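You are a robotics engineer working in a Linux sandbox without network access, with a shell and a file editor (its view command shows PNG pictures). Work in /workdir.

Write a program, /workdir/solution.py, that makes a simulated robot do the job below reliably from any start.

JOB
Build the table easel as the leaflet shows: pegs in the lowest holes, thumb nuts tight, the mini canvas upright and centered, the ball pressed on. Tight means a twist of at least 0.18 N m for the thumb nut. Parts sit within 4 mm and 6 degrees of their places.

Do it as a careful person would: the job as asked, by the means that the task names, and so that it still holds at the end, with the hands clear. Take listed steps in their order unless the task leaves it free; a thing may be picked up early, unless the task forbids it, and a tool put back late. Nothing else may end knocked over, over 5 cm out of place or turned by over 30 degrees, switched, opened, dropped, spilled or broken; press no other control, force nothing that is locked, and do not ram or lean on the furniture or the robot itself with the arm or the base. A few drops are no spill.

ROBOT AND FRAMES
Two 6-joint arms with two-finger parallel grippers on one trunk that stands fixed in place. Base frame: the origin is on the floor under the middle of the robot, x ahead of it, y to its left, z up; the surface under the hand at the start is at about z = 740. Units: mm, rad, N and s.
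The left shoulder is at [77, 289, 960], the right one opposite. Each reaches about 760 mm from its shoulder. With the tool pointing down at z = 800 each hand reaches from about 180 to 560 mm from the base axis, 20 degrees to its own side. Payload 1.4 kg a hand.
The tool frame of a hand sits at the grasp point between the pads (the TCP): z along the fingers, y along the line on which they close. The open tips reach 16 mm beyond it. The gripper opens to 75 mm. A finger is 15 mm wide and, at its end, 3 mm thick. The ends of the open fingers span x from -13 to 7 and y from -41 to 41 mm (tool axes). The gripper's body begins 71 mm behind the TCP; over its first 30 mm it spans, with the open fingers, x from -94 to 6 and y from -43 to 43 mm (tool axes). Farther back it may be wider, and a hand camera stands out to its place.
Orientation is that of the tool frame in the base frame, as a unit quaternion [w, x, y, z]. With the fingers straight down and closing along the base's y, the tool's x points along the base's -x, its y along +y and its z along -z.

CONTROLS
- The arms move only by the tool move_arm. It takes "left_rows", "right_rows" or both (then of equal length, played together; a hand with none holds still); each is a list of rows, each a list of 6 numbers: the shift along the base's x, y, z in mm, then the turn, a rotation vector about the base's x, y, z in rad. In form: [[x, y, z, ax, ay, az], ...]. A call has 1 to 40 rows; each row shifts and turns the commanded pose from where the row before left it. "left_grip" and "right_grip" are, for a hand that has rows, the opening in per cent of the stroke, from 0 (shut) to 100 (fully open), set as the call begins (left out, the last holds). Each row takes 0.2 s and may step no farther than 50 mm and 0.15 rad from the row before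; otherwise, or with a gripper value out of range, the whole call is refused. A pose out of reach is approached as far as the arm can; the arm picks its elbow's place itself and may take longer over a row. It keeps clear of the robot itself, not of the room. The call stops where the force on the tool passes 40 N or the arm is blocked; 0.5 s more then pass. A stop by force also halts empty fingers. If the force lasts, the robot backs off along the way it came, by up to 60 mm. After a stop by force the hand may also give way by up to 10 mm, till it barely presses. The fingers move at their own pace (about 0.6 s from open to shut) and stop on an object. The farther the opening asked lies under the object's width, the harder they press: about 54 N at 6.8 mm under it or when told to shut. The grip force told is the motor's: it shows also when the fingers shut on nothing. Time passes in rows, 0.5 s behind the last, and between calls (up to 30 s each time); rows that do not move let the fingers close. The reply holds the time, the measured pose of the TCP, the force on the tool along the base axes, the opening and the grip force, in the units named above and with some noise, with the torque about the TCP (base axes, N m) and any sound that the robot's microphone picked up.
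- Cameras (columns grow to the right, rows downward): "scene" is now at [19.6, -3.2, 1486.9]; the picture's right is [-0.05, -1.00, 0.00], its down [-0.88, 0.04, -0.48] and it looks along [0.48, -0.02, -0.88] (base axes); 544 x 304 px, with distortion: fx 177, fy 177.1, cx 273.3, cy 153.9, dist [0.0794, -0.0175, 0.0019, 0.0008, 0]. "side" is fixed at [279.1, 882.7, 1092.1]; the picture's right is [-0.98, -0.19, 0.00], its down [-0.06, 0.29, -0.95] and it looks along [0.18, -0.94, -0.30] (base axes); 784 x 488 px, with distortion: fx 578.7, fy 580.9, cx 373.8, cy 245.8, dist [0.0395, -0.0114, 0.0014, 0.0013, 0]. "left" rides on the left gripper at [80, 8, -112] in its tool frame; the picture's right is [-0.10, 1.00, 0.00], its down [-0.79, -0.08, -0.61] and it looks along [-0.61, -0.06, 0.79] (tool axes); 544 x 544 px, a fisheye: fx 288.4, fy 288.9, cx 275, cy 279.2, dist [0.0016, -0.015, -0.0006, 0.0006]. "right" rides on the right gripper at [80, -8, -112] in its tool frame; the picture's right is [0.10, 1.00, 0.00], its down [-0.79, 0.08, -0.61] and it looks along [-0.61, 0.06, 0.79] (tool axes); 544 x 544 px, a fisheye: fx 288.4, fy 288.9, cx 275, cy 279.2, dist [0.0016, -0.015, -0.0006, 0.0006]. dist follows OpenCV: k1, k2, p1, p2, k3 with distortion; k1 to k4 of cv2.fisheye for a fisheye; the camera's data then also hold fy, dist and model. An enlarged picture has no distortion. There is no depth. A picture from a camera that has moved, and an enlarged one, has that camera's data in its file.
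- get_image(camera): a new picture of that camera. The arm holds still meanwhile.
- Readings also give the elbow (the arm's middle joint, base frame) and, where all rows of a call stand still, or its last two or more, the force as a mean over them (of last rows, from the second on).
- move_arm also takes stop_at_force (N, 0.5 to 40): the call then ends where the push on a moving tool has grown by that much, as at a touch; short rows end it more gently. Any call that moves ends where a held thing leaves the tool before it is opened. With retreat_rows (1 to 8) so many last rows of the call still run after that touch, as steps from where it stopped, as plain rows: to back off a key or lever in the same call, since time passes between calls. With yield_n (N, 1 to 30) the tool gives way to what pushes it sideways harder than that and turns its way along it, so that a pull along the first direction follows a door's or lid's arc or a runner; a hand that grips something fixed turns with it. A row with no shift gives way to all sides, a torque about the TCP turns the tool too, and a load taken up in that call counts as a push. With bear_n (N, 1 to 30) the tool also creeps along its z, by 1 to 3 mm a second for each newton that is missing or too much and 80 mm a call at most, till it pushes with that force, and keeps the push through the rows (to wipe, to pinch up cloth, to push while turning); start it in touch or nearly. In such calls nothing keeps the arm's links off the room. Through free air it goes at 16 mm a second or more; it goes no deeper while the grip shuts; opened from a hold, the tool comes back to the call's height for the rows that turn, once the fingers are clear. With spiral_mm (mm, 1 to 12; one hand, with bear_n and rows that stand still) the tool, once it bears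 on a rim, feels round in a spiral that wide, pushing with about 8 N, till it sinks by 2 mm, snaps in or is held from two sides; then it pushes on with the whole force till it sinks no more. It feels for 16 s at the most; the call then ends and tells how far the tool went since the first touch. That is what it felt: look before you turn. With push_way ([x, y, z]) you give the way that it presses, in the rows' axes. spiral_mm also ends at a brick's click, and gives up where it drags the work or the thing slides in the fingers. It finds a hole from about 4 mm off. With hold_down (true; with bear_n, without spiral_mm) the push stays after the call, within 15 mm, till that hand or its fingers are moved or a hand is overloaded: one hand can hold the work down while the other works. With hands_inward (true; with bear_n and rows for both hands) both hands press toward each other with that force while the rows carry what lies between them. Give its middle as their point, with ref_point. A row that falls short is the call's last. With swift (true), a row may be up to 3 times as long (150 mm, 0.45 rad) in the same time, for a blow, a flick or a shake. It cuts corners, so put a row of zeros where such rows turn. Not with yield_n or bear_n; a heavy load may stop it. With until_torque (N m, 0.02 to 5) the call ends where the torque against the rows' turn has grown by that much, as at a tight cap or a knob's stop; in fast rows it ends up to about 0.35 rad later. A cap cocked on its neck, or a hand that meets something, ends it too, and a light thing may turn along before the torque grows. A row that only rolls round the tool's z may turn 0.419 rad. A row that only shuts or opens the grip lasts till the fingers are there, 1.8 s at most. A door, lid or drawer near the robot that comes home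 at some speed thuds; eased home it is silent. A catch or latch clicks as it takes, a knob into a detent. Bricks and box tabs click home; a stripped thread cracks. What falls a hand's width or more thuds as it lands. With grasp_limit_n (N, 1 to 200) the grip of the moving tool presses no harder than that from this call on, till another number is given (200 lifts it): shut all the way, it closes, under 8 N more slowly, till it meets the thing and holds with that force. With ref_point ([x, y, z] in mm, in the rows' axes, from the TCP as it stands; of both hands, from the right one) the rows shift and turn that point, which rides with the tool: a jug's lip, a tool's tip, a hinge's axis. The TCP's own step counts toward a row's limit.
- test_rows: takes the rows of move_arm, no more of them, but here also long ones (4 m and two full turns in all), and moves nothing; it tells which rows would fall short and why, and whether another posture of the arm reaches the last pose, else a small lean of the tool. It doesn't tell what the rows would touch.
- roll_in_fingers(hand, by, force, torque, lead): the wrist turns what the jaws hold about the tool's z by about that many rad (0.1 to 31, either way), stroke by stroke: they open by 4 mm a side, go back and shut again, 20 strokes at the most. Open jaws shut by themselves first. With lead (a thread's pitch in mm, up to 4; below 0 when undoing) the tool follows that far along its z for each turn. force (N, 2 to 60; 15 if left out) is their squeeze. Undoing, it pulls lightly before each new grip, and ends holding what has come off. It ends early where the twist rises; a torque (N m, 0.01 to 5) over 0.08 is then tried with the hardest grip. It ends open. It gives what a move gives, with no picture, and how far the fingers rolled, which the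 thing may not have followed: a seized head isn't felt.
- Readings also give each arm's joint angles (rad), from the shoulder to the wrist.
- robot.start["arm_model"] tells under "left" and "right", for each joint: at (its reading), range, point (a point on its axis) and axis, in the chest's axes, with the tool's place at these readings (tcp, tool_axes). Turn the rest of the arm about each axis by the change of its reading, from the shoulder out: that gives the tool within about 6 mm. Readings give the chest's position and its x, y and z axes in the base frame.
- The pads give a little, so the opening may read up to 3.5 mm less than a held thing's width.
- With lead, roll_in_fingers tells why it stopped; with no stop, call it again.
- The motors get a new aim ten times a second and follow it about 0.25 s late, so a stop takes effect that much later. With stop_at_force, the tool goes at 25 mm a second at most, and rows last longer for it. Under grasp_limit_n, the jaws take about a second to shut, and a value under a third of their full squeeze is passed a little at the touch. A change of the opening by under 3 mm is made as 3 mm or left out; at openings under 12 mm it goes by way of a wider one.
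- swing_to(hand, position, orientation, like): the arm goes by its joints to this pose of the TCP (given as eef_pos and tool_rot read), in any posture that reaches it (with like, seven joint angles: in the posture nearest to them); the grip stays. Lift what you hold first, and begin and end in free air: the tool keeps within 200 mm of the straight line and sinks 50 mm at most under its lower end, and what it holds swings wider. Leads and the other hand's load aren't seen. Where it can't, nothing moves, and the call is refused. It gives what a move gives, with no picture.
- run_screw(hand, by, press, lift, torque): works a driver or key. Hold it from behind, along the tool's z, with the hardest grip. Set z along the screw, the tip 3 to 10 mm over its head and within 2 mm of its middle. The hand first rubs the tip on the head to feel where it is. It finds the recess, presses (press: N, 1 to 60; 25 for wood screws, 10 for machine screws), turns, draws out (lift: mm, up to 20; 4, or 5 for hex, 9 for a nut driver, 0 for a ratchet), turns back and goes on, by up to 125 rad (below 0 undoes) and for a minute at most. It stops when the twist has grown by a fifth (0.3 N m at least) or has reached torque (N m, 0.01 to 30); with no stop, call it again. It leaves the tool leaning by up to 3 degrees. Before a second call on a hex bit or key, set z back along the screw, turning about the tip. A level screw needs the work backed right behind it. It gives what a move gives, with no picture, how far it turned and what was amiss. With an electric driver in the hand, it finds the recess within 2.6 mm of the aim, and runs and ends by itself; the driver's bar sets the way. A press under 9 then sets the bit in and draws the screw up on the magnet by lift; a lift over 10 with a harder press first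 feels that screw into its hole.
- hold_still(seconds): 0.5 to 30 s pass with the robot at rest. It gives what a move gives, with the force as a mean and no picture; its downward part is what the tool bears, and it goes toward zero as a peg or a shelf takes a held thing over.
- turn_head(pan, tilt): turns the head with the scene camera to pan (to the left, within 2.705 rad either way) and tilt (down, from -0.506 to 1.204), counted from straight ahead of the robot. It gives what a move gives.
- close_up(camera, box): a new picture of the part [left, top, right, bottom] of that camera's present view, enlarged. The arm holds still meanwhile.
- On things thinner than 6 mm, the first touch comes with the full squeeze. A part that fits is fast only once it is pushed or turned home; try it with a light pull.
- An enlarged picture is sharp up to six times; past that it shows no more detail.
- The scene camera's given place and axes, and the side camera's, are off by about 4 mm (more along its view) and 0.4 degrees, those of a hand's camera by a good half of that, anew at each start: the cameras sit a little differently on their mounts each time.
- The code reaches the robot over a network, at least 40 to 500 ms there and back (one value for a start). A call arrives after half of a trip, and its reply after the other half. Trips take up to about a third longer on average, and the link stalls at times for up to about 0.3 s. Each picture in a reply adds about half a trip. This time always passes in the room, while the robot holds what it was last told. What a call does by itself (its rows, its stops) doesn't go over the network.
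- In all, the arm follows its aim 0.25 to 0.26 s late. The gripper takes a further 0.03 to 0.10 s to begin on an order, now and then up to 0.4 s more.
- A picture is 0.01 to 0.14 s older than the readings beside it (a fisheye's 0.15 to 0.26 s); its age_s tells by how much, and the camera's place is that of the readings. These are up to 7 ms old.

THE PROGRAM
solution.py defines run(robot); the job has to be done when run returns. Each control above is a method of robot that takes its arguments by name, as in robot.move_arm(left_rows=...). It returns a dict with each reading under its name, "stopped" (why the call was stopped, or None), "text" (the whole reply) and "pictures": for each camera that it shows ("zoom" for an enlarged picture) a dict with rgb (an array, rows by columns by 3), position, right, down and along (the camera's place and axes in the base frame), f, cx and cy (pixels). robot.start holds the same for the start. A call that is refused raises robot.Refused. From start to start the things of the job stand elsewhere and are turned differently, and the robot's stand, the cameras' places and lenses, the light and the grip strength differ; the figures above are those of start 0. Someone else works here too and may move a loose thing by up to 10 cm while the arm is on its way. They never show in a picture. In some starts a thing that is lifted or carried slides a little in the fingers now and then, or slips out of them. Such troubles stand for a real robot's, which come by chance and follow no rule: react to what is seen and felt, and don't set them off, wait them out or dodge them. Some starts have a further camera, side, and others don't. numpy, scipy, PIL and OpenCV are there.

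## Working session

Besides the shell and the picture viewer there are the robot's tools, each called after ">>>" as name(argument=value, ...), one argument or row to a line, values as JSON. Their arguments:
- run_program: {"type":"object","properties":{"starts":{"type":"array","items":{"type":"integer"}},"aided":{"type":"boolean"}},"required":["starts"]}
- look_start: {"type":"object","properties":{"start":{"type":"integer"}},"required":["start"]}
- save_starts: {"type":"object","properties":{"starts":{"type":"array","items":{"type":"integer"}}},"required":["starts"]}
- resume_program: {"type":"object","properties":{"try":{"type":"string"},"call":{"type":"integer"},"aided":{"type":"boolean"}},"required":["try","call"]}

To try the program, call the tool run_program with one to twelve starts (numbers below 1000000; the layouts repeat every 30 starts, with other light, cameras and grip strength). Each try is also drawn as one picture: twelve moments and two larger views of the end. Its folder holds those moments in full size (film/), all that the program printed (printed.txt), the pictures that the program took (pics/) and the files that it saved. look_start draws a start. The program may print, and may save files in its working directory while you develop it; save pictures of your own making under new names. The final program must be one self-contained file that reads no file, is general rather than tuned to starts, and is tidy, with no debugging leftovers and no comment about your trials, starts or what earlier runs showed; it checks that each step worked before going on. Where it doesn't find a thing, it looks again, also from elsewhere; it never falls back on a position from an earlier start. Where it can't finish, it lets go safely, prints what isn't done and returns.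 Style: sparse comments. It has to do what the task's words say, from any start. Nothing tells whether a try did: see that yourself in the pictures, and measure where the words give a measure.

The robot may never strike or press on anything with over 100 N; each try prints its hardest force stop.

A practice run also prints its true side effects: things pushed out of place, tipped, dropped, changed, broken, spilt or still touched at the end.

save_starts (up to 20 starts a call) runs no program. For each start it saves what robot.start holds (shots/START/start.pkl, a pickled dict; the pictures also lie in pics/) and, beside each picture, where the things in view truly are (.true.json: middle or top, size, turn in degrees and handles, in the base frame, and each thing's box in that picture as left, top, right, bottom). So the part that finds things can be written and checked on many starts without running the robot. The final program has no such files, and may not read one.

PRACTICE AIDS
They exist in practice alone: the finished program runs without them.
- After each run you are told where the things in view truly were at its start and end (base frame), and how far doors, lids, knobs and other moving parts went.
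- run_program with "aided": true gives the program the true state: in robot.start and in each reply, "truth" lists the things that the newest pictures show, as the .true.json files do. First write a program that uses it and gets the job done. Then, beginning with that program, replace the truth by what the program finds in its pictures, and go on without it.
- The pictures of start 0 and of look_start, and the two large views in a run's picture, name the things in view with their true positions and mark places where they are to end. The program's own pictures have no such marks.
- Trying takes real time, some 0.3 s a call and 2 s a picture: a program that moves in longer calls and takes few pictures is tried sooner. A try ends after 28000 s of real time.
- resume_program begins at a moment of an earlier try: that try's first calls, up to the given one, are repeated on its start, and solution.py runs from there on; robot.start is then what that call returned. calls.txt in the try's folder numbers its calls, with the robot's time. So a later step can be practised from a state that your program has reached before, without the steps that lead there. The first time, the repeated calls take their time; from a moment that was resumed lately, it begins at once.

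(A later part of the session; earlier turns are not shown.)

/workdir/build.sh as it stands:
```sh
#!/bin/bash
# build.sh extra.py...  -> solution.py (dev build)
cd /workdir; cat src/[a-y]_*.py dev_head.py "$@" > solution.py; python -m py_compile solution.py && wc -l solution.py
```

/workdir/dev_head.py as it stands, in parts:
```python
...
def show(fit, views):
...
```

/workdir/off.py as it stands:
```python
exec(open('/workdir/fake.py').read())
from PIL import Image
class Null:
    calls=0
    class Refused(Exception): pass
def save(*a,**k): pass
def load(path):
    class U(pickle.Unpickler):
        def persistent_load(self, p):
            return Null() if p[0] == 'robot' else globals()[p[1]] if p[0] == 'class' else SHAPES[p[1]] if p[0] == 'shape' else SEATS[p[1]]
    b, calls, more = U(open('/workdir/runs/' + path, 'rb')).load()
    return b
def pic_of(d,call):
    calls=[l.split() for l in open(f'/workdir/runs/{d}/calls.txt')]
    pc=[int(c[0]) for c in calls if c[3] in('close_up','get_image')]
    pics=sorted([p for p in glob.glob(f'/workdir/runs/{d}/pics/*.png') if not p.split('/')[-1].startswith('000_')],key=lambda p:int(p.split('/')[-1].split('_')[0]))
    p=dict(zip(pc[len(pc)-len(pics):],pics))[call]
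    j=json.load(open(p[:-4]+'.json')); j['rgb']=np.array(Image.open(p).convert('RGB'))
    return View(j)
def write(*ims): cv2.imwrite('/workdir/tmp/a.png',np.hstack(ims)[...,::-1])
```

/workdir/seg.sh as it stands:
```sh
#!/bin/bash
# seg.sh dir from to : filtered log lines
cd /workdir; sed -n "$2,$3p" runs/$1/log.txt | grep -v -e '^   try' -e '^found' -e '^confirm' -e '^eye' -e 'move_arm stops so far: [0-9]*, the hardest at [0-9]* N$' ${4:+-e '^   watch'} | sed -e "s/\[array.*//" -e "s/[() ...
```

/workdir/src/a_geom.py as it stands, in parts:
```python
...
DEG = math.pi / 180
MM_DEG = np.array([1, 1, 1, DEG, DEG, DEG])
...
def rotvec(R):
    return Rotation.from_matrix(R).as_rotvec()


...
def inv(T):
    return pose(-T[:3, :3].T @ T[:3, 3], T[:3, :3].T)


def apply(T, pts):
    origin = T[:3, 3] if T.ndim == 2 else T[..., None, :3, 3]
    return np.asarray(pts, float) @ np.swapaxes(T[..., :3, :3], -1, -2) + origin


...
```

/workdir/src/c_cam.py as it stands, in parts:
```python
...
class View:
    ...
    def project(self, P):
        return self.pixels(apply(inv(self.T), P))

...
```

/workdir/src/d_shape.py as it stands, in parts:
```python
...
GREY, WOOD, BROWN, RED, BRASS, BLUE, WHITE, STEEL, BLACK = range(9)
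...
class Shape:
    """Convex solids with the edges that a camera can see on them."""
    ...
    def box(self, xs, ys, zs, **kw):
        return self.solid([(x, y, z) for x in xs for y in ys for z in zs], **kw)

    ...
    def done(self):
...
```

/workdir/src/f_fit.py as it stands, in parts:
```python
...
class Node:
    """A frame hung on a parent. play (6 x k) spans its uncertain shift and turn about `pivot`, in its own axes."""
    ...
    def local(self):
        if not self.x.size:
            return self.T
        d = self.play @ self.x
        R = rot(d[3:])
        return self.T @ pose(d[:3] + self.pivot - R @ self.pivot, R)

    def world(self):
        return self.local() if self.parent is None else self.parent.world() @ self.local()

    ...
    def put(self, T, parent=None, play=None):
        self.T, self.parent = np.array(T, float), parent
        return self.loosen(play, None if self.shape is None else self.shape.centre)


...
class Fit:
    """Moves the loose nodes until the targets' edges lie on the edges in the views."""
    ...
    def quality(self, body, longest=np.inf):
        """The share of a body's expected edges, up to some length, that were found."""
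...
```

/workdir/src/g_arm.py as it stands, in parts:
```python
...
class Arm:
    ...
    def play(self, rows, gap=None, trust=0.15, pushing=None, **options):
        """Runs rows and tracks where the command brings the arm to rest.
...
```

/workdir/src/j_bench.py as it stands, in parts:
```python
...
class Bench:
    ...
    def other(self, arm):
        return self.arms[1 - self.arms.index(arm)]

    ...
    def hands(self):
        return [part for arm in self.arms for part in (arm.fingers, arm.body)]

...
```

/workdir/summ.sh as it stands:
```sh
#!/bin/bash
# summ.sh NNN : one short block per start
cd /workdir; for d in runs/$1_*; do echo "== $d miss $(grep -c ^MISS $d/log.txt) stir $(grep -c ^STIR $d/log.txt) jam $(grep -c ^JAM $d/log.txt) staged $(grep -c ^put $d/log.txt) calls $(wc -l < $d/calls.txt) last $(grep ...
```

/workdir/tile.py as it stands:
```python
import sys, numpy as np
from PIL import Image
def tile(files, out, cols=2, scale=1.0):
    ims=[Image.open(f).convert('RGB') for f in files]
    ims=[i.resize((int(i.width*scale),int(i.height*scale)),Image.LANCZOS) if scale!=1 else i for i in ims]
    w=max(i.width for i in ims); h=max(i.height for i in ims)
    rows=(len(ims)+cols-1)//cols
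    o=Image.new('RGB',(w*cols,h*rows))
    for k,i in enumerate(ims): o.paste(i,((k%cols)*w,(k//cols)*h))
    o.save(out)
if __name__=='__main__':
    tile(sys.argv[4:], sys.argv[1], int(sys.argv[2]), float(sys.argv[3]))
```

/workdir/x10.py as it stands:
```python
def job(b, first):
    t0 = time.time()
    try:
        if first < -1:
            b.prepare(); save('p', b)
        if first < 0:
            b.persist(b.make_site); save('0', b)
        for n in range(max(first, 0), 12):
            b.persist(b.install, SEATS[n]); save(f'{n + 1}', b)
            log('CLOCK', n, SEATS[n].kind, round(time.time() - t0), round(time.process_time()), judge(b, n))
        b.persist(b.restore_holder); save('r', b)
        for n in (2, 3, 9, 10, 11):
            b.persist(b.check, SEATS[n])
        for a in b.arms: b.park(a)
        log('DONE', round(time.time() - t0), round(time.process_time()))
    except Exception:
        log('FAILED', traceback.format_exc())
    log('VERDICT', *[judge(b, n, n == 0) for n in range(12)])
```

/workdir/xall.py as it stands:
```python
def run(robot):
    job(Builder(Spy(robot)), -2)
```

```bash
cd /workdir && ./summ.sh 033 14 | cut -c1-200; grep -c '^hold ledge 0.[456]' runs/03[23]*/log.txt; ./seg.sh 033_start4 $(grep -n -m1 'left the tool' runs/033_start4/log.txt | cut -d: -f1) 400 1 | head -40
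```

```text
== runs/033_start0 miss 6 stir 6 jam 9 staged 5 calls 969 last 11 ball 1121 125
97:TROUBLE the ball isn't where it was 
756:RESEAT canvas right 2.3779270216746715 True
812:RESEAT clamp right 0.7979003170412751 False
885:TROUBLE the clamp doesn't go in 
887:   # 917 move_arm heard: thud
892:   # 922 move_arm heard: thud
923:TROUBLE the right arm was stopped: stopped in row 19 (right hand): the force on the tool passed its limit 
959:TROUBLE no grip gets the clamp to its place 
970:TROUBLE no grip gets the clamp to its place 
982:TROUBLE no grip gets the clamp to its place 
994:TROUBLE no grip gets the clamp to its place 
1005:TROUBLE no grip gets the clamp to its place 
VERDICT upright[0,1,0] upright[-1,1,0] peg[-1,-2,0] peg[-1,-2,-1] ledge[-1,1,-1] rail[-1,3,0] nut[-1,2,0] nut[0,1,0] mast[-160,108,-95] canvas[196,-56,-153] clamp[-147,167,-182] ball[-197,-8,-270]
== runs/033_start2 miss 5 stir 9 jam 11 staged 3 calls 901 last 11 ball 1396 140
564:   # 562 move_arm stops so far: 1, the hardest at 46 N stopped in row 3 (left hand): the held thing left t
565:TROUBLE the mast has slipped from the fingers 
890:TROUBLE the ball can't be made out at the easel 
985:TROUBLE the canvas holder isn't back in its place 
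996:TROUBLE the canvas holder isn't back in its place 
1006:TROUBLE the canvas holder isn't back in its place 
1017:TROUBLE the canvas holder isn't back in its place 
1027:TROUBLE the canvas holder isn't back in its place 
1037:TROUBLE the canvas holder isn't back in its place 
1048:TROUBLE the canvas holder isn't back in its place 
VERDICT upright[0,2,0] upright[1,2,0] peg[0,-3,-1] peg[0,0,0] ledge[0,1,-1] rail[1,5,0] nut[1,4,0] nut[0,4,1] mast[0,4,0] canvas[12,4,-1] clamp[1,7,-2] ball[0,8,-1]
== runs/033_start4 miss 0 stir 0 jam 0 staged 2 calls 168 last 
100:   # 54 move_arm stopped in row 5 (right hand): the held thing left the tool; the commanded pose is now th
101:TROUBLE the right arm was stopped: stopped in row 5 (right hand): the held thing left the tool; the comman
146:TROUBLE the fingers don't get down to the base 
166:TROUBLE the fingers don't get down to the base 
186:TROUBLE the fingers don't get down to the base 
206:TROUBLE the fingers don't get down to the base 
226:TROUBLE the fingers don't get down to the base 
246:TROUBLE the fingers don't get down to the base 
VERDICT upright[0,301,-48] upright[-130,301,-48] peg[-182,92,-41] peg[-312,92,-41] ledge[-104,-460,-154] rail[-185,187,-137] nut[-62,-270,-234] nut[-192,-270,-234] mast[-202,394,-74] canvas[83,343,-19
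== runs/033_start5 miss 13 stir 17 jam 16 staged 5 calls 1248 last 11 ball 1583 175
213:RESEAT upright left 0.6544984694978736 False
286:TROUBLE the peg isn't where it was 
708:RESEAT canvas right 1.5973556123550163 True
805:TROUBLE the canvas doesn't go in 
1012:TROUBLE the peg can't be found 
1050:RESEAT canvas left 2.244454163965603 True
1178:DONE 1925 233
VERDICT upright[0,2,0] upright[0,1,0] peg[1,1,0] peg[-1,-1,0] ledge[0,1,-1] rail[0,4,0] nut[1,4,1] nut[0,3,0] mast[0,4,0] canvas[1,2,0] clamp[0,6,-1] ball[0,8,-1]
== runs/033_start6 miss 11 stir 14 jam 15 staged 8 calls 1222 last 11 ball 1646 191
446:TROUBLE the right arm was stopped: out of reach 
553:TROUBLE the nut doesn't go in 
697:RESEAT mast left 1.7353981633974482 False
738:RESEAT mast left 1.7353981633974482 True
838:TROUBLE no grip gets the clamp to its place 
984:RESEAT canvas left 2.349588740160609 True
1075:TROUBLE the canvas doesn't go in 
1077:   # 1139 move_arm heard: thud, thud, thud, thud
1082:TROUBLE no free way for the left arm 
1088:TROUBLE no free way for the left arm 
1105:TROUBLE no free way for the left arm 
1111:TROUBLE no free way for the left arm 
1117:TROUBLE no free way for the left arm 
1134:TROUBLE no free way for the left arm 
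VERDICT upright[0,2,0] upright[0,1,0] peg[0,-1,0] peg[0,0,0] ledge[1,1,-1] rail[0,4,0] nut[0,4,1] nut[0,3,0] mast[304,742,-752] canvas[175,306,10] clamp[343,848,-818] ball[338,863,-854]
== runs/033_start7 miss 1 stir 4 jam 5 staged 5 calls 771 last 11 ball 1224 117
745:DONE 1275 136
VERDICT upright[0,2,0] upright[0,2,0] peg[0,0,0] peg[0,-1,0] ledge[0,1,-1] rail[0,5,0] nut[0,3,0] nut[-1,4,0] mast[1,4,0] canvas[0,5,-1] clamp[1,7,-1] ball[1,8,-1]
== runs/033_start8 miss 0 stir 0 jam 0 staged 1 calls 154 last 
104:TROUBLE the peg isn't where it was 
126:TROUBLE the peg isn't where it was 
148:TROUBLE the peg isn't where it was 
169:TROUBLE the peg isn't where it was 
190:TROUBLE the peg isn't where it was 
212:TROUBLE the peg isn't where it was 
234:TROUBLE the peg isn't where it was 
VERDICT upright[-1,-230,-142] upright[-131,-230,-142] peg[224,89,-41] peg[94,89,-41] ledge[-47,608,34] rail[97,312,-115] nut[-131,355,-123] nut[-261,355,-123] mast[56,-254,-188] canvas[-278,-141,-105]
== runs/033_start9 miss 5 stir 8 jam 2 staged 5 calls 667 last 7 nut 899 74
636:TROUBLE the mast doesn't go in 
641:TROUBLE no free way for the left arm 
645:TROUBLE the left arm was stopped: out of reach 
648:TROUBLE no free way for the left arm 
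651:TROUBLE no free way for the left arm 
655:TROUBLE the left arm was stopped: out of reach 
659:TROUBLE the left arm was stopped: out of reach 
VERDICT upright[0,-3,0] upright[0,-3,0] peg[-1,-2,0] peg[-1,-6,0] ledge[0,-2,-1] rail[-1,-6,1] nut[0,-7,1] nut[-1,-9,0] mast[-1,-9,57] canvas[-157,-500,-168] clamp[-35,301,-175] ball[-189,-251,-314]
runs/032_start0/log.txt:0
runs/032_start2/log.txt:0
runs/032_start4/log.txt:0
runs/032_start5/log.txt:39
runs/032_start6/log.txt:0
runs/032_start7/log.txt:0
runs/032_start8/log.txt:0
runs/032_start9/log.txt:0
runs/033_start0/log.txt:0
runs/033_start2/log.txt:0
runs/033_start4/log.txt:0
runs/033_start5/log.txt:0
runs/033_start6/log.txt:0
runs/033_start7/log.txt:0
runs/033_start8/log.txt:0
runs/033_start9/log.txt:0
 # 54 move_arm stopped in row 5 right hand: the held thing left the tool; the commanded pose is now the measured one
TROUBLE the right arm was stopped: stopped in row 5 right hand: the held thing left the tool; the commanded pose is now the measured one 
SAVED t54 call 54
stand 0.8858695652173914
look rail 0.98 [1.48] [ 0.75 -1.74 0. 0. 0. 0.27] [-0.14 0. -0.55 0.03 0.29 0. ]
look rail 0.99 [1.49] [ 0.2 0.43 0. 0. 0. -0.07] [-0.13 0.16 -0.26 0.02 0.07 -0. ]
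at grip [-0.68 0.64 -0.75 0.08 0.18 -0.08] None [ 2.51 -1.16 0.37]
shut 28.1 29 [ 3.24 -1.75 0.5 ]
hold rail 0.9 [-0.43 -0.01 0.72 -0.06 0.18 0.03] 28.1
hold rail 0.88 [ 0.01 0.07 -0.25 -0.14 0.66 0.15] 28.1
put None [-3.41 -0.47 3.35] [-0.13 -0.75 -0.14 -0.17 0.1 -0.11]
look ledge 0.98 [1.47 0.75 1.45] [ 0.28 0.8 0. 0. 0. -0.12] [0.03 0.01 0.17 0.01 0.08 0. ]
look ledge 0.99 [1.48] [-0.42 -0.42 0. 0. 0. 0.05] [ 0.2 -0.17 0.34 0.03 0.06 0.01]
at grip [-1.42 -1.56 -0.7 -0.02 0.07 0.01] None [ 1.36 2.95 -0.11]
shut 55.6 56 [-0.52 -0.48 0.72]
hold ledge 0.97 [ 0.48 0.09 -0.45 -0.56 0.15 0.13] 55.6
hold ledge 0.97 [ 3.98 0.09 -1.64 -0. -0.28 -0.23] 55.5
put None [-2.02 0.47 0.48] [ 0.82 -0.23 0.56 -0.27 0.15 -0.15]
BASE left 4.21225755099481
look base 0.98 [1.47] [0.72 1.65 0. 0. 0. 0.09] [-0.02 -0.01 -0.26 -0.07 0.19 -0.01]
look base 0.97 [1.45] [-0.07 0.39 0. 0. 0. 0.05] [-0.02 0.07 -0.57 -0.06 0.25 0. ]
at grip [ 1.47 5.3 15.56 2.45 -0.58 0.37] None [-5.44 -2.2 27.8 ]
TROUBLE the fingers dont get down to the base 
SAVED t102 call 102
stand 0.8858442422897713
BASE left 4.2104248673687055
look base 0.96 [1.44] [0.76 1.9 0. 0. 0. 0.08] [-0.17 -0.05 0.7 0.12 -0.05 0.02]
look base 0.97 [1.46] [-0.18 0.1 0. 0. 0. 0.06] [ 0.13 0.1 -1.09 -0.16 0.2 -0.02]
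at grip [ 1.25 4.87 14.77 2.26 -0.79 0.31] None [-4.6 -2.22 28.48]
TROUBLE the fingers dont get down to the base 
SAVED t115 call 115
stand 0.8880746169220519
BASE left 4.2094415974224315
look base 0.97 [1.46] [0.5 1.65 0. 0. 0. 0.03] [-0.19 -0.04 0.99 0.12 -0.09 0.02]
look base 0.97 [1.45] [ 0.05 -0.06 0. 0. 0. 0.09] [ 0.17 0.01 -1.04 -0.11 0.16 -0.02]
at grip [ 0.84 5.44 14.85 2.23 -0.53 0.31] None [-4.72 -2.02 28.78]
TROUBLE the fingers dont get down to the base 
SAVED t128 call 128
stand 0.8856477373558118
BASE left 4.208659271188971
```

```bash
cd /workdir && grep -h ^CLOCK runs/033_start7/log.txt runs/033_start5/log.txt | cut -c1-70; ls runs/033_start7/film; ./seg.sh 033_start9 590 660 1 | head -50
```

```text
CLOCK 0 upright 203 30 upright[0,3,0]
CLOCK 1 upright 246 33 upright[0,2,0]
CLOCK 2 peg 312 43 peg[-1,1,0]
CLOCK 3 peg 402 51 peg[1,0,0]
CLOCK 4 ledge 474 56 ledge[1,0,-1]
CLOCK 5 rail 529 63 rail[0,1,1]
CLOCK 6 nut 717 73 nut[0,1,0]
CLOCK 7 nut 925 85 nut[-1,2,0]
CLOCK 8 mast 1036 95 mast[0,3,0]
CLOCK 9 canvas 1091 103 canvas[1,3,-1]
CLOCK 10 clamp 1146 110 clamp[1,4,-1]
CLOCK 11 ball 1224 117 ball[1,8,0]
CLOCK 0 upright 237 30 upright[1,2,0]
CLOCK 1 upright 326 42 upright[0,2,0]
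CLOCK 2 peg 365 47 peg[-1,0,0]
CLOCK 3 peg 439 58 peg[-1,-1,0]
CLOCK 4 ledge 492 62 ledge[-1,0,-1]
CLOCK 5 rail 606 73 rail[-1,0,1]
CLOCK 6 nut 772 87 nut[0,1,0]
CLOCK 7 nut 1000 99 nut[0,2,0]
CLOCK 8 mast 1078 108 mast[0,3,0]
CLOCK 9 canvas 1472 156 canvas[-1,4,-1]
CLOCK 10 clamp 1526 167 clamp[1,6,-1]
CLOCK 11 ball 1583 175 ball[1,7,0]
00_0s.png
01_54s.png
02_120s.png
03_199s.png
04_331s.png
05_473s.png
06_743s.png
07_1019s.png
08_1256s.png
09_1477s.png
10_1824s.png
11_1981s.png
 sight [-0.07 0.64 48.91 -1.15 -0.19 -4.64] at 24.0 [-6.9 0.8 8.5]
STIR
 # 625 move_arm left hand out of reach approached as far as the arm can: row 1 row 1: joint 5 at its end 1 is at the shoulder; short by 39.0 mm and 0.087 rad stops so far
w91 sight [ 0.03 1.06 48.85 -0.91 -0.17 -4.62] at 24.0 [-5.4 -0.5 8.5]
MISS
 # 628 move_arm left hand out of reach approached as far as the arm can: row 1 row 1: joint 5 at its end 1 is at the shoulder; short by 10.0 mm and 0.017 rad stops so far
 # 629 move_arm left hand out of reach approached as far as the arm can: row 1 row 1: joint 5 at its end 1 is at the shoulder; short by 15.0 mm and 0.017 rad stops so far
 # 630 move_arm left hand out of reach approached as far as the arm can: row 1 row 1: joint 5 at its end 1 is at the shoulder; short by 13.0 mm and 0.017 rad stops so far
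 # 631 move_arm left hand out of reach approached as far as the arm can: row 1 row 1: joint 5 at its end 1 is at the shoulder; short by 15.0 mm and 0.017 rad stops so far
w92 sight [ 0.14 0.89 48.9 -0.96 -0.25 -4.99] at 24.0 [-6.5 -1. 8.9]
 # 634 move_arm left hand out of reach approached as far as the arm can: row 1 row 1: joint 5 at its end 1 is at the shoulder; short by 7.0 mm and 0.017 rad stops so far:
w93 sight [ 0.31 1.13 48.79 -0.9 -0.3 -5.2 ] at 24.0 [-5.2 -0.4 8.6]
STIR
 # 637 move_arm left hand out of reach approached as far as the arm can: row 1 row 1: joint 5 at its end 1 is at the shoulder; short by 37.0 mm and 0.105 rad stops so far
w94 sight [ 0.41 1.25 48.76 -0.87 -0.33 -5.3 ] at 24.0 [-4.9 0.2 8.9]
MISS
 # 640 move_arm left hand out of reach approached as far as the arm can: row 1 row 1: joint 5 at its end 1 is at the shoulder; short by 10.0 mm and 0.017 rad stops so far
 # 641 move_arm left hand out of reach approached as far as the arm can: row 1 row 1: joint 5 at its end 1 is at the shoulder; short by 13.0 mm and 0.017 rad stops so far
 # 642 move_arm left hand out of reach approached as far as the arm can: row 1 row 1: joint 5 at its end 1 is at the shoulder; short by 14.0 mm and 0.017 rad stops so far
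 # 643 move_arm left hand out of reach approached as far as the arm can: row 1 row 1: joint 5 at its end 1 is at the shoulder; short by 14.0 mm and 0.017 rad stops so far
w95 sight [ 0.53 1.16 48.68 -0.88 -0.39 -5.45] at 24.0 [-4.6 -1.7 7.9]
 # 646 move_arm left hand out of reach approached as far as the arm can: row 1 row 1: joint 5 at its end 1 is at the shoulder; short by 12.0 mm and 0.017 rad stops so far
w96 sight [ 0.5 1.07 48.65 -0.92 -0.37 -5.4 ] at 24.0 [-4.6 -0.2 7.9]
 # 649 move_arm left hand out of reach approached as far as the arm can: row 1 row 1: joint 5 at its end 1 is at the shoulder; short by 7.0 mm and 0.017 rad stops so far:
w97 sight [ 0.69 1.34 48.59 -0.91 -0.46 -5.76] at 24.0 [-4.3 -0.5 7.9]
STIR
 # 652 move_arm left hand out of reach approached as far as the arm can: row 1 row 1: joint 5 at its end 1 is at the shoulder; short by 36.0 mm and 0.105 rad stops so far
w98 sight [ 0.76 1.53 48.6 -0.76 -0.49 -5.81] at 24.0 [-3.8 -1.2 7.8]
MISS
 # 655 move_arm left hand out of reach approached as far as the arm can: row 1 row 1: joint 5 at its end 1 is at the shoulder; short by 8.0 mm and 0.017 rad stops so far:
TROUBLE the mast doesnt go in 
SAVED t655 call 655
 # 656 move_arm left hand out of reach approached as far as the arm can: row 1 row 1: joint 5 at its end 1 is at the shoulder; short by 16.0 mm and 0.017 rad stops so far
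TROUBLE no free way for the left arm 
SAVED t658 call 658
 # 660 move_arm left hand out of reach approached as far as the arm can: row 1 row 1: joint 5 at its end 1 is at the shoulder; short by 19.0 mm and 0.052 rad stops so far
TROUBLE the left arm was stopped: out of reach 
SAVED t660 call 660
TROUBLE no free way for the left arm 
SAVED t661 call 661
TROUBLE no free way for the left arm 
SAVED t662 call 662
 # 664 move_arm left hand out of reach approached as far as the arm can: row 1 row 1: joint 5 at its end 1 is at the shoulder; short by 27.0 mm and 0.052 rad stops so far
TROUBLE the left arm was stopped: out of reach 
SAVED t664 call 664
 # 666 move_arm left hand out of reach approached as far as the arm can: row 1 row 1: joint 5 at its end 1 is at the shoulder; short by 21.0 mm and 0.052 rad stops so far
TROUBLE the left arm was stopped: out of reach 
SAVED t666 call 666
```

View /workdir/runs/033_start7/film.png

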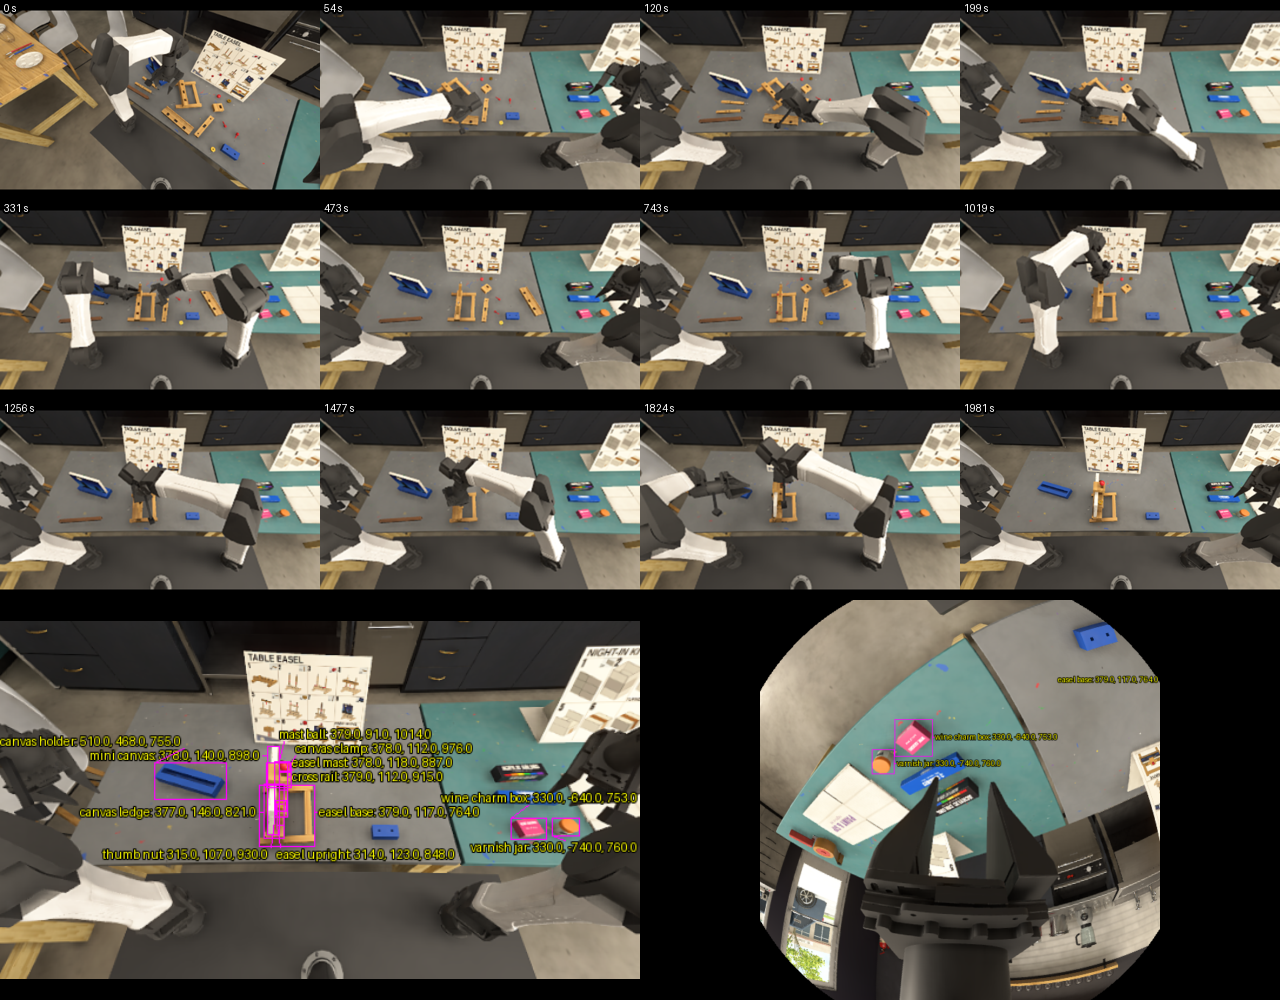

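```bash
cd /workdir && ./build.sh x10.py xall.py && cat > tmp/t1.py <<'E'
exec(open('/workdir/off.py').read())
for s in (0,2,4,5,6,7,8,9):
    b=load(f'033_start{s}/state_p.pkl')
    for a in b.arms:
        print(s,a.hand[0],a.told_mount[:3,3],a.lens.T[:3,3],rotvec(a.told_mount[:3,:3])/DEG,rotvec(a.lens.T[:3,:3])/DEG, a.tip[:3,3])
E
python tmp/t1.py | sort -k2,2 -s
```

```text
2604 solution.py
0 l [  79.58    8.95 -112.32] [  79.64    8.46 -111.82] [-28.41 -31.45  91.59] [-28.52 -31.62  91.5 ] [-0.29  1.32 -0.44]
2 l [  80.44    8.89 -112.48] [  80.74    5.89 -112.05] [-28.58 -31.29  91.72] [-28.64 -31.52  91.82] [-0.29  0.04  0.54]
4 l [  78.04    6.87 -112.31] [  79.25    7.62 -110.36] [-28.37 -31.38  91.77] [-28.54 -31.54  91.77] [-0.62 -0.3   0.56]
5 l [  80.14    8.51 -112.46] [  78.55    8.24 -109.75] [-28.43 -31.26  91.84] [-28.67 -31.45  91.92] [0.43 0.56 0.46]
6 l [  78.62    6.47 -112.42] [  80.57    5.85 -113.35] [-28.41 -31.35  91.79] [-28.51 -31.53  91.8 ] [-1.05 -0.82  0.53]
7 l [  78.21    6.57 -112.04] [  79.85    6.23 -112.56] [-28.58 -31.23  91.88] [-28.64 -31.48  91.77] [-1.14 -0.57 -0.38]
8 l [  78.73    6.22 -112.46] [  83.18    8.52 -114.27] [-28.41 -31.27  91.77] [-28.78 -31.17  92.01] [-0.95 -0.78 -0.5 ]
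9 l [  81.69    7.64 -112.31] [  79.69    6.52 -111.55] [-28.55 -31.34  91.8 ] [-28.58 -31.49  91.74] [ 1.51 -0.31 -0.5 ]
0 r [  79.83   -8.14 -111.33] [  83.74   -6.72 -112.54] [-30.55 -27.8   81.02] [-30.74 -27.83  80.84] [-0.22 -0.57  0.44]
2 r [  78.88   -8.41 -111.13] [  82.81   -7.87 -110.83] [-30.68 -27.64  81.  ] [-30.96 -27.68  80.99] [-0.99 -0.58  0.48]
4 r [  80.06   -6.95 -111.21] [  81.71   -7.49 -115.08] [-30.51 -27.74  81.09] [-30.83 -27.88  81.01] [0.17 1.07 0.78]
5 r [  78.9    -8.63 -111.15] [  84.5    -3.33 -116.22] [-30.54 -27.65  81.11] [-30.92 -27.62  80.96] [-0.51 -0.49  0.16]
6 r [  79.88   -6.61 -110.95] [  79.35   -9.25 -107.18] [-30.74 -27.67  81.07] [-30.65 -27.87  80.85] [-0.14  1.31  0.63]
7 r [  80.26   -7.25 -111.17] [  81.7    -9.08 -111.48] [-30.63 -27.67  81.19] [-30.69 -27.89  80.93] [ 0.26  0.61 -0.4 ]
8 r [  79.78   -6.7  -111.11] [  80.49   -7.71 -112.77] [-30.66 -27.58  81.16] [-30.84 -27.78  81.  ] [-0.48  0.1   0.91]
9 r [  78.25   -7.54 -110.78] [  81.64   -6.97 -115.18] [-30.66 -27.62  81.09] [-30.93 -27.81  80.89] [-1.24  1.51  1.32]
```

```bash
cd /workdir && for s in 2 0; do a=$(grep -n '^CLOCK 8' runs/033_start$s/log.txt | cut -d: -f1); z=$(grep -n '^CLOCK 9' runs/033_start$s/log.txt | cut -d: -f1); echo == $s; ./seg.sh 033_start$s $a $z | sed -e 's/watch canvas \[canvas \([0-9.]*\).*/q \1/' | cut -c1-130 | head -34; done
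```

```text
== 2
CLOCK 8 mast 1036 96 mast[-140]
DIRECT canvas left 10.25 [[0.92 0.0 -0.38 -51.94] [0.0 -1.0 0.0 0.0] [-0.38 -0.0 -0.92 140.39]]
look canvas 0.98 [1.33] [-2.09 -0.48 0. 0. 0. 0.02] [-0.84 -2.04 -1.85 0.05 0.16 -0.15]
look canvas 0.97 [1.21] [-0.35 -0.34 0. 0. 0. 0.25] [ 0.53 0.8 0.81 -0.13 0.01 0.05]
at grip [0.31 0.13 0.28 0.11 0.07 0.19] None [-0.04 -0.28 0.75]
UNRACK 1.0 [ -5.44 -0.52 13.72 2.27 -23.89 0. ] [-155.3 -14.74 0. ]
shut 17.4 18 [-2.2 -0.7 2.13]
 # 613 move_arm left hand out of reach approached as far as the arm can: row 7 row 7: joint 4 at its end 1 is at the shoulder; sho
hold canvas 0.98 [-2.55 -0.19 -2.41 0.07 1.86 0.18] 17.4
line up [0.]
hold canvas 0.94 [-0.65 0.28 -0.49 -0.64 -0.18 -0.21] 17.4
 q 0.59
w94 sight [ 7.16 -2.36 31.29 -1.92 -2.8 -1.09] at 8 [-3.18 2.25 -2.85]
SAVED 9h call 620
 q 0.61
w95 sight [-1.29 -1.42 11.89 -0.32 0.22 0.28] at 8 [ 3.1 -2.9 0.2]
 q 0.6
w96 sight [-3.86 0.26 10.54 0.48 1.45 0.59] at 8 [ 2. -1.4 -0.9]
 q 0.6
w97 sight [-1.03 5.72 10.58 2.36 0.03 -0.19] at 8 [-2.8 1.6 -2.1]
 q 0.63
w98 sight [ 1.52 -2.19 7.42 -0.4 0.07 -0.24] at 8 [ 1.7 -1.9 3.9]
STIR
 q 0.64
w99 sight [-0.23 -1.08 6.57 0.09 0.53 -0.17] at 8 [-3.6 1.91 4.74]
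MISS
 q 0.66
w100 sight [-0.26 -3.43 9.56 -0.97 -0.07 0.21] at 8 [ 1.4 -1.1 0.9]
 q 0.6
w101 sight [ 4.62 -3. 11.77 -0.86 -2.02 -0.11] at 8 [ 4.5 -3.2 1.5]
 q 0.6
w102 sight [-3.02 1.55 9.08 -0.04 1.43 0.23] at 8 [ 1.8 -0.9 -0.3]
 q 0.66
w103 sight [-3.13 0.14 7.88 -0.28 1.35 -0.12] at 8 [ 1.6 -3.3 7.1]
== 0
CLOCK 8 mast 902 91 mast[030]
DIRECT canvas left 5.28 [[0.87 0.0 -0.5 -76.0] [0.0 -1.0 0.0 0.0] [-0.5 -0.0 -0.87 139.93]]
look canvas 0.95 [1.27] [-4.03 0.44 0. 0. 0. 0.12] [-1.7 -0.75 -3.36 0.09 0.27 -0.16]
look canvas 0.94 [1.27] [-1.32 0.21 0. 0. 0. 0.16] [ 0.71 0.12 0.21 -0.01 0.08 0. ]
at grip [-0.2 0.91 -1.31 -0.12 0.56 -0.14] None [ 2.43 -0.1 0.49]
UNRACK 1.0 [-0.35 -0.08 1.82 0.65 -2.93 -0. ] [-62.46 -13.95 0. ]
shut 17.6 18 [-0.93 -0.11 0.05]
hold canvas 0.97 [ 0.55 0.07 -0.63 -0.09 -0.19 -0.21] 17.6
line up [0.05]
hold canvas 0.95 [-1.05 0.06 1.34 -0.13 0.66 -0.06] 17.6
 q 0.9
w84 sight [-4.79 1.26 27.25 0.09 -0.09 0.19] at 8 [-0.67 1.23 -0.68]
SAVED 9h call 601
 q 0.63
w85 sight [1.82 3.53 9.15 0.85 0.01 0.14] at 8 [ 2.3 -2.5 0.3]
 q 0.74
w86 sight [ 1.27 -1.84 12.56 -0.87 0.16 0.35] at 8 [-1.8 3.4 -2.9]
 q 0.62
w87 sight [ 2.59 2.16 8.62 0.6 -0.22 0.38] at 8 [ 1.4 -1. 1. ]
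 q 0.73
w88 sight [ 1.54 -0.87 3.23 -0.48 -0.36 -0.23] at 8 [ 0.2 0.6 -1.9]
 q 0.83
w89 sight [-0.42 1.96 0.38 1.11 0.92 -0.14] at 8 [ 4.9 -5. 2.1]
 rivals [ 1.29 6. 9. 12. ] [0.63 0.74 0.67 0.58]
 q 0.71
w90 seated [-0.8 -0.54 -4. -0.69 0.36 0.02]
SAVED 10 call 626
CLOCK 9 canvas 978 105 canvas[103-1]
```

```bash
cd /workdir && python tile.py tmp/a.png 1 0.8 runs/033_start2/w094.jpg runs/033_start2/w097.jpg runs/033_start0/w087.jpg
```

```text
(no output)
```

View /workdir/tmp/a.png

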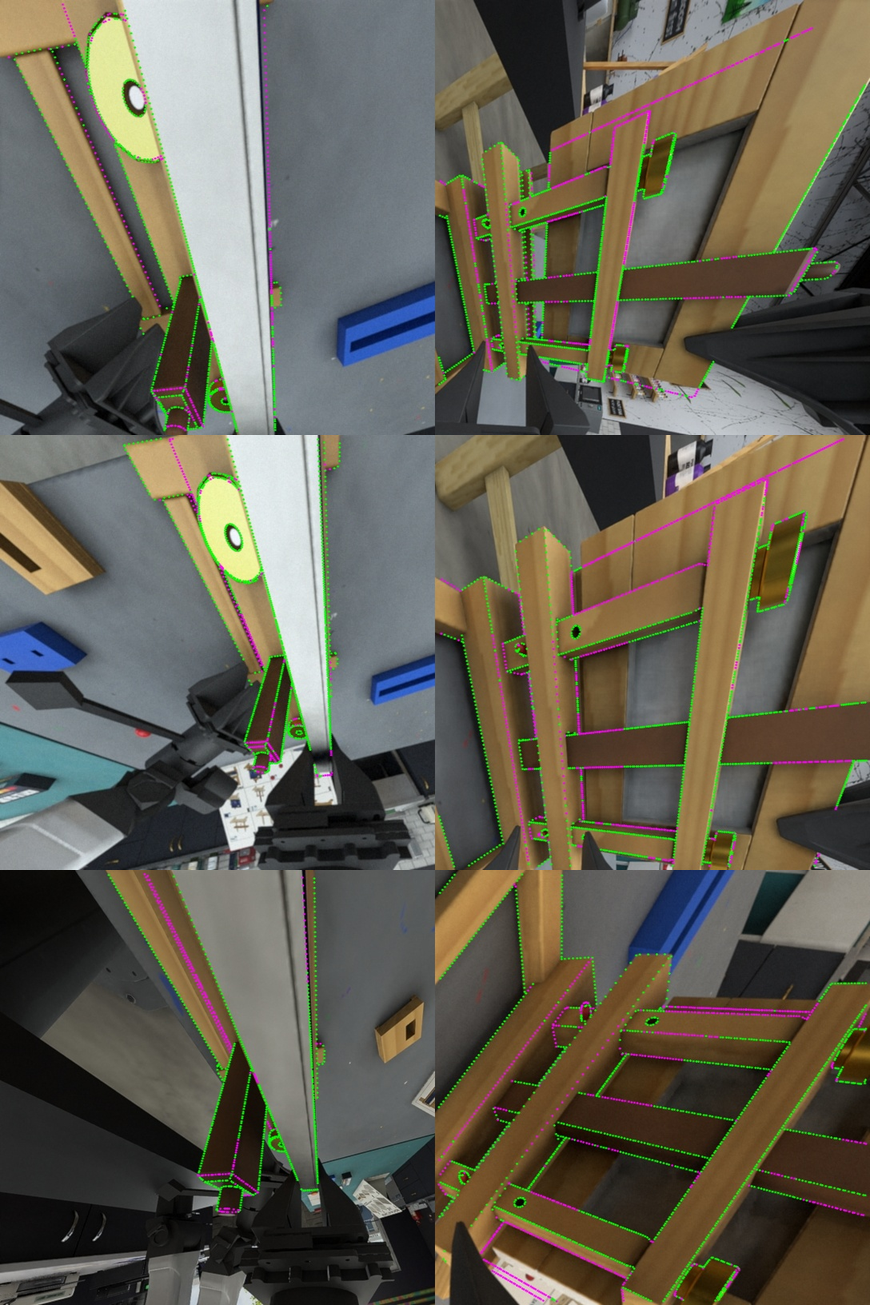

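```bash
cd /workdir && cp -r src old/src_0900 && cat > tmp/t2.py <<'E'
exec(open('/workdir/off.py').read())
def mk(w,floor=-7):
    c = Shape(WHITE).box((-100, 100), (-8.9, floor), (0, 150))
    c.box((-100, 100), (-9, -8.9), (0, 150), tint=BLUE, seen=False)
    for k in (-1,1):
        c.box((k*99.9,k*(100-w)),(floor,9),(0.1,149.9),tint=WOOD).box((k*99.9,k*100),(floor,9),(0,150),seen=False)
        c.box((w-100,100-w),(floor,9),(75+k*74.9,75+k*(75-w)),tint=WOOD).box((-100,100),(floor,9),(75+k*74.9,75+k*75),seen=False)
    return c.done()
for s,call in ((2,620),(0,601)):
    b=load(f'033_start{s}/state_9h.pkl')
    arm=[a for a in b.arms if a.held][0]; eye=b.other(arm); th=arm.held
    v=pic_of(f'033_start{s}',call); v.node=Node(eye.lens.world())
    T0=th.world()
    for w,fl in ((24,-7),(26,-7),(28,-7),(30,-7),(32,-7),(34,-7),(30,-5),(30,-3)):
        n=Node(T0,shape=mk(w,fl)); n.put(T0,play=[6,2,3,1,2,1])
        others=[t for t in b.things if t is not th]+b.hands()
        Fit([v],[n],others,14,2); f=Fit([v],[n],others,3,2)
        print(s,w,fl,round(f.quality(n),2),n.play@n.x/MM_DEG)
        if (w,fl)==(30,-7): show(f,[v])
E
cd tmp && python t2.py && python ../tile.py a.png 2 1 w001.jpg w002.jpg; cd ..; for s in 0 2 5 6 7 9; do grep -h '^CLOCK [23] ' runs/033_start$s/log.txt | cut -d' ' -f6 | tr '\n' ' '; grep ^VERDICT runs/033_start$s/log.txt | cut -d' ' -f4,5; done
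```

```text
2 24 -7 0.35 [2.62 0.96 0.48 0.25 0.01 0.4 ]
2 26 -7 0.38 [-0.42  0.18  0.77  0.6   0.05  0.69]
2 28 -7 0.47 [ 1.43  0.59 -0.3  -0.23 -0.12  0.01]
2 30 -7 0.4 [ 2.82  1.01 -0.87 -2.29 -0.1   0.03]
2 32 -7 0.49 [ 4.24  0.93  0.84  1.49 -0.09  0.24]
2 34 -7 0.46 [ 2.82  1.14  0.24 -0.42 -0.08  0.15]
2 30 -5 0.44 [ 2.85  1.14 -0.84 -2.3  -0.06 -0.16]
2 30 -3 0.46 [ 2.85  1.49 -0.97 -2.14 -0.14 -0.17]
0 24 -7 0.57 [ 9.7   0.57  0.67  1.03  0.06 -0.15]
0 26 -7 0.7 [ 9.18  2.56  1.88  1.26  0.39 -1.08]
0 28 -7 0.63 [10.99 -2.85 -2.07 -0.81 -0.91  1.85]
0 30 -7 0.36 [ 5.22  0.68 -0.73 -1.98 -0.45  0.79]
0 32 -7 0.42 [-1.1  -2.66 -1.1   0.67 -0.21  0.47]
0 34 -7 0.43 [-0.32 -0.21  0.39  1.25  0.28 -0.72]
0 30 -5 0.55 [10.43 -1.23 -0.68  0.04 -0.45  0.9 ]
0 30 -3 0.62 [10.47 -1.65 -0.66  0.53 -0.45  0.91]
peg[0,-1,0] peg[0,0,0] peg[-1,-2,0] peg[-1,-2,-1]
peg[0,0,0] peg[0,0,0] peg[0,-3,-1] peg[0,0,0]
peg[-1,0,0] peg[-1,-1,0] peg[1,1,0] peg[-1,-1,0]
peg[0,-1,0] peg[0,-1,0] peg[0,-1,0] peg[0,0,0]
peg[-1,1,0] peg[1,0,0] peg[0,0,0] peg[0,-1,0]
peg[1,-1,0] peg[0,0,0] peg[-1,-2,0] peg[-1,-6,0]Traceback (most recent call last):
  File "/workdir/tmp/../tile.py", line 12, in <module>
    tile(sys.argv[4:], sys.argv[1], int(sys.argv[2]), float(sys.argv[3]))
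    ~~~~^^^^^^^^^^^^^^^^^^^^^^^^^^^^^^^^^^^^^^^^^^^^^^^^^^^^^^^^^^^^^^^^^
  File "/workdir/tmp/../tile.py", line 4, in tile
    ims=[Image.open(f).convert('RGB') for f in files]
         ~~~~~~~~~~^^^
    fp = builtins.open(filename, "rb")
FileNotFoundError: [Errno 2] No such file or directory: 'w001.jpg'
```

View /workdir/tmp/a.png

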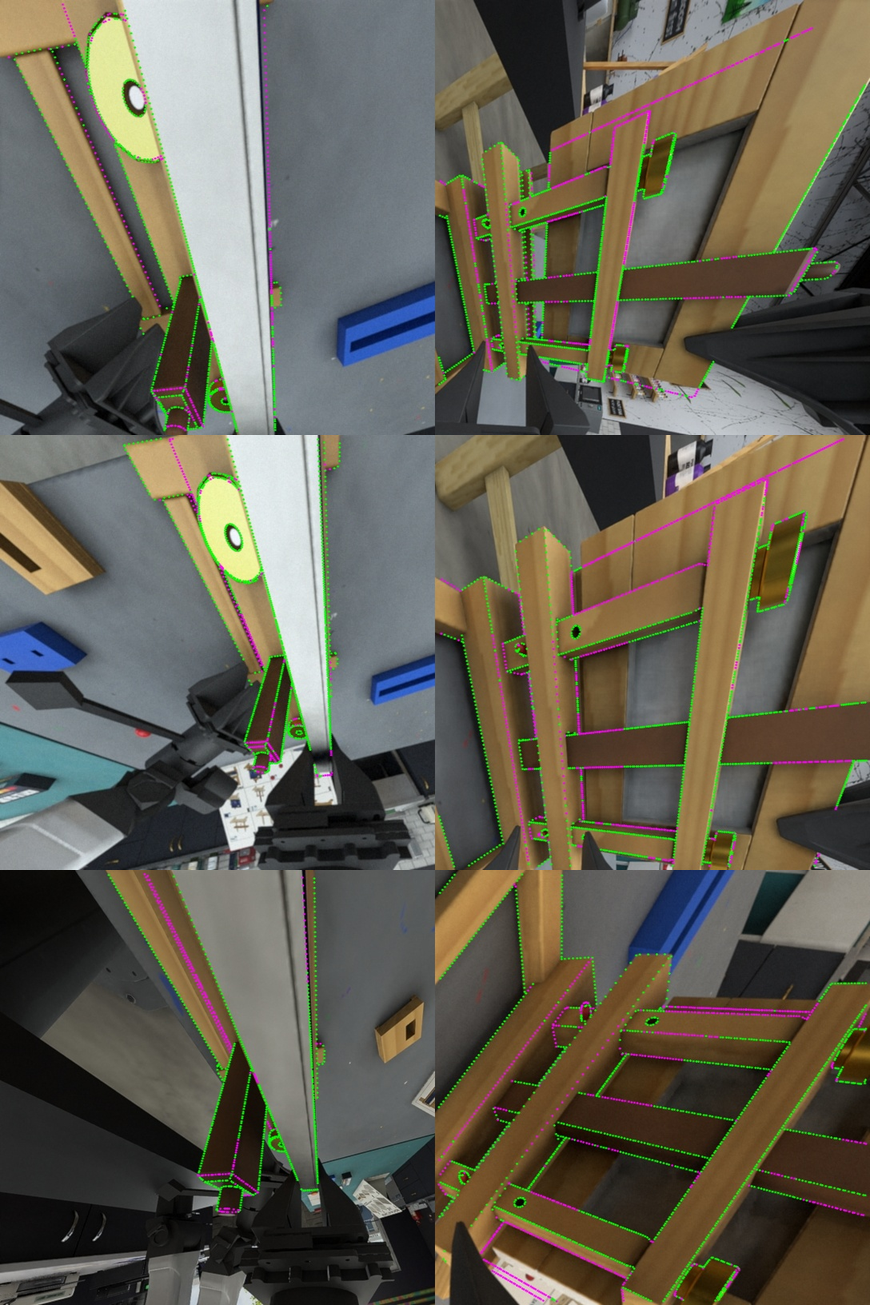

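```bash
cd /workdir && cat fake.py | head -40; cat > tmp/t2.py <<'E'
exec(open('/workdir/off.py').read())
ims=[]
for s,call in ((2,620),(0,601)):
    b=load(f'033_start{s}/state_9h.pkl')
    arm=[a for a in b.arms if a.held][0]; eye=b.other(arm); th=arm.held
    for a,c in ((arm,call-1),(eye,call)):
        v=pic_of(f'033_start{s}',c); v.node=Node(a.lens.world()); v.T=v.node.T
        im=v.rgb.copy(); sh=th.shape
        for e in sh.edges:
            P=apply(th.world(),np.linspace(*sh.verts[e],60)); ok=apply(inv(v.T),P)[:,2]>20
            for p in v.project(P[ok]): cv2.circle(im,tuple(int(x) for x in np.clip(p,-1e4,1e4)),1,(255,0,255),-1)
        ims.append(im)
    print(inv(th.local()))
cv2.imwrite('/workdir/tmp/a.png',np.vstack([np.hstack(ims[:2]),np.hstack(ims[2:])])[...,::-1])
E
python tmp/t2.py
```

```text
exec(open('/workdir/lib.py').read())
VERB=[False]
def log(*a):
    if VERB[0]: print(*a)
def show(*a): pass
class FakeRobot:
    class Refused(Exception): pass
    def __init__(self,s):
        self.start=pickle.load(open(f'/workdir/shots/{s}/start.pkl','rb')); self.r={k:v for k,v in self.start.items() if k!='pictures'}; self.r['stopped']=None
        self.T={h:from_reading(self.start[h+'_eef_pos'],self.start[h+'_tool_rot']) for h in SIDE}; self.t=0
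    def move_arm(self,**kw):
        for h in SIDE:
            for row in kw.get(h+'_rows',[]): self.T[h]=stepped(self.T[h],np.array(row)); self.t+=.2
            if h+'_grip' in kw: self.r[h+'_finger_gap']=kw[h+'_grip']*.75
            q=Rotation.from_matrix(self.T[h][:3,:3]).as_quat(); self.r[h+'_eef_pos']=self.T[h][:3,3]; self.r[h+'_tool_rot']=[q[3],*q[:3]]
        self.t+=.8
        return dict(self.r)
def fake(s,cls,seed=0):
    b=cls(FakeRobot(s)); rng=np.random.default_rng(seed*100+s)
    b.things=[new_thing(NAMES[t['name']],truth_pose(t),1,1) for t in layout(s)]
    x=b.of_kind('block')[0].T[0,3]+340; b.edge=x-435
    b.fixtures=[Node(np.eye(4),shape=Shape(WHITE).solid([(x+40+a,y,z) for y in (-400,300) for a,z in ((0,740),(150,1010),(250,740))]).done())]
    for a in b.arms:
        a.x=np.clip(rng.normal(size=24),-1.6,1.6)*(seed>0); a.foot,a.tip,a.offset,a.sag=a._unpack(a.x); a._locate(); a.follow([PARKED+a.offset])
    return b
[[  0.92   0.01  -0.39 -45.88]
 [  0.01  -1.     0.01   0.23]
 [ -0.39  -0.01  -0.92 144.59]
 [  0.     0.     0.     1.  ]]
[[  0.87   0.01  -0.5  -73.41]
 [  0.01  -1.    -0.     0.17]
 [ -0.5   -0.    -0.87 139.25]
 [  0.     0.     0.     1.  ]]
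```

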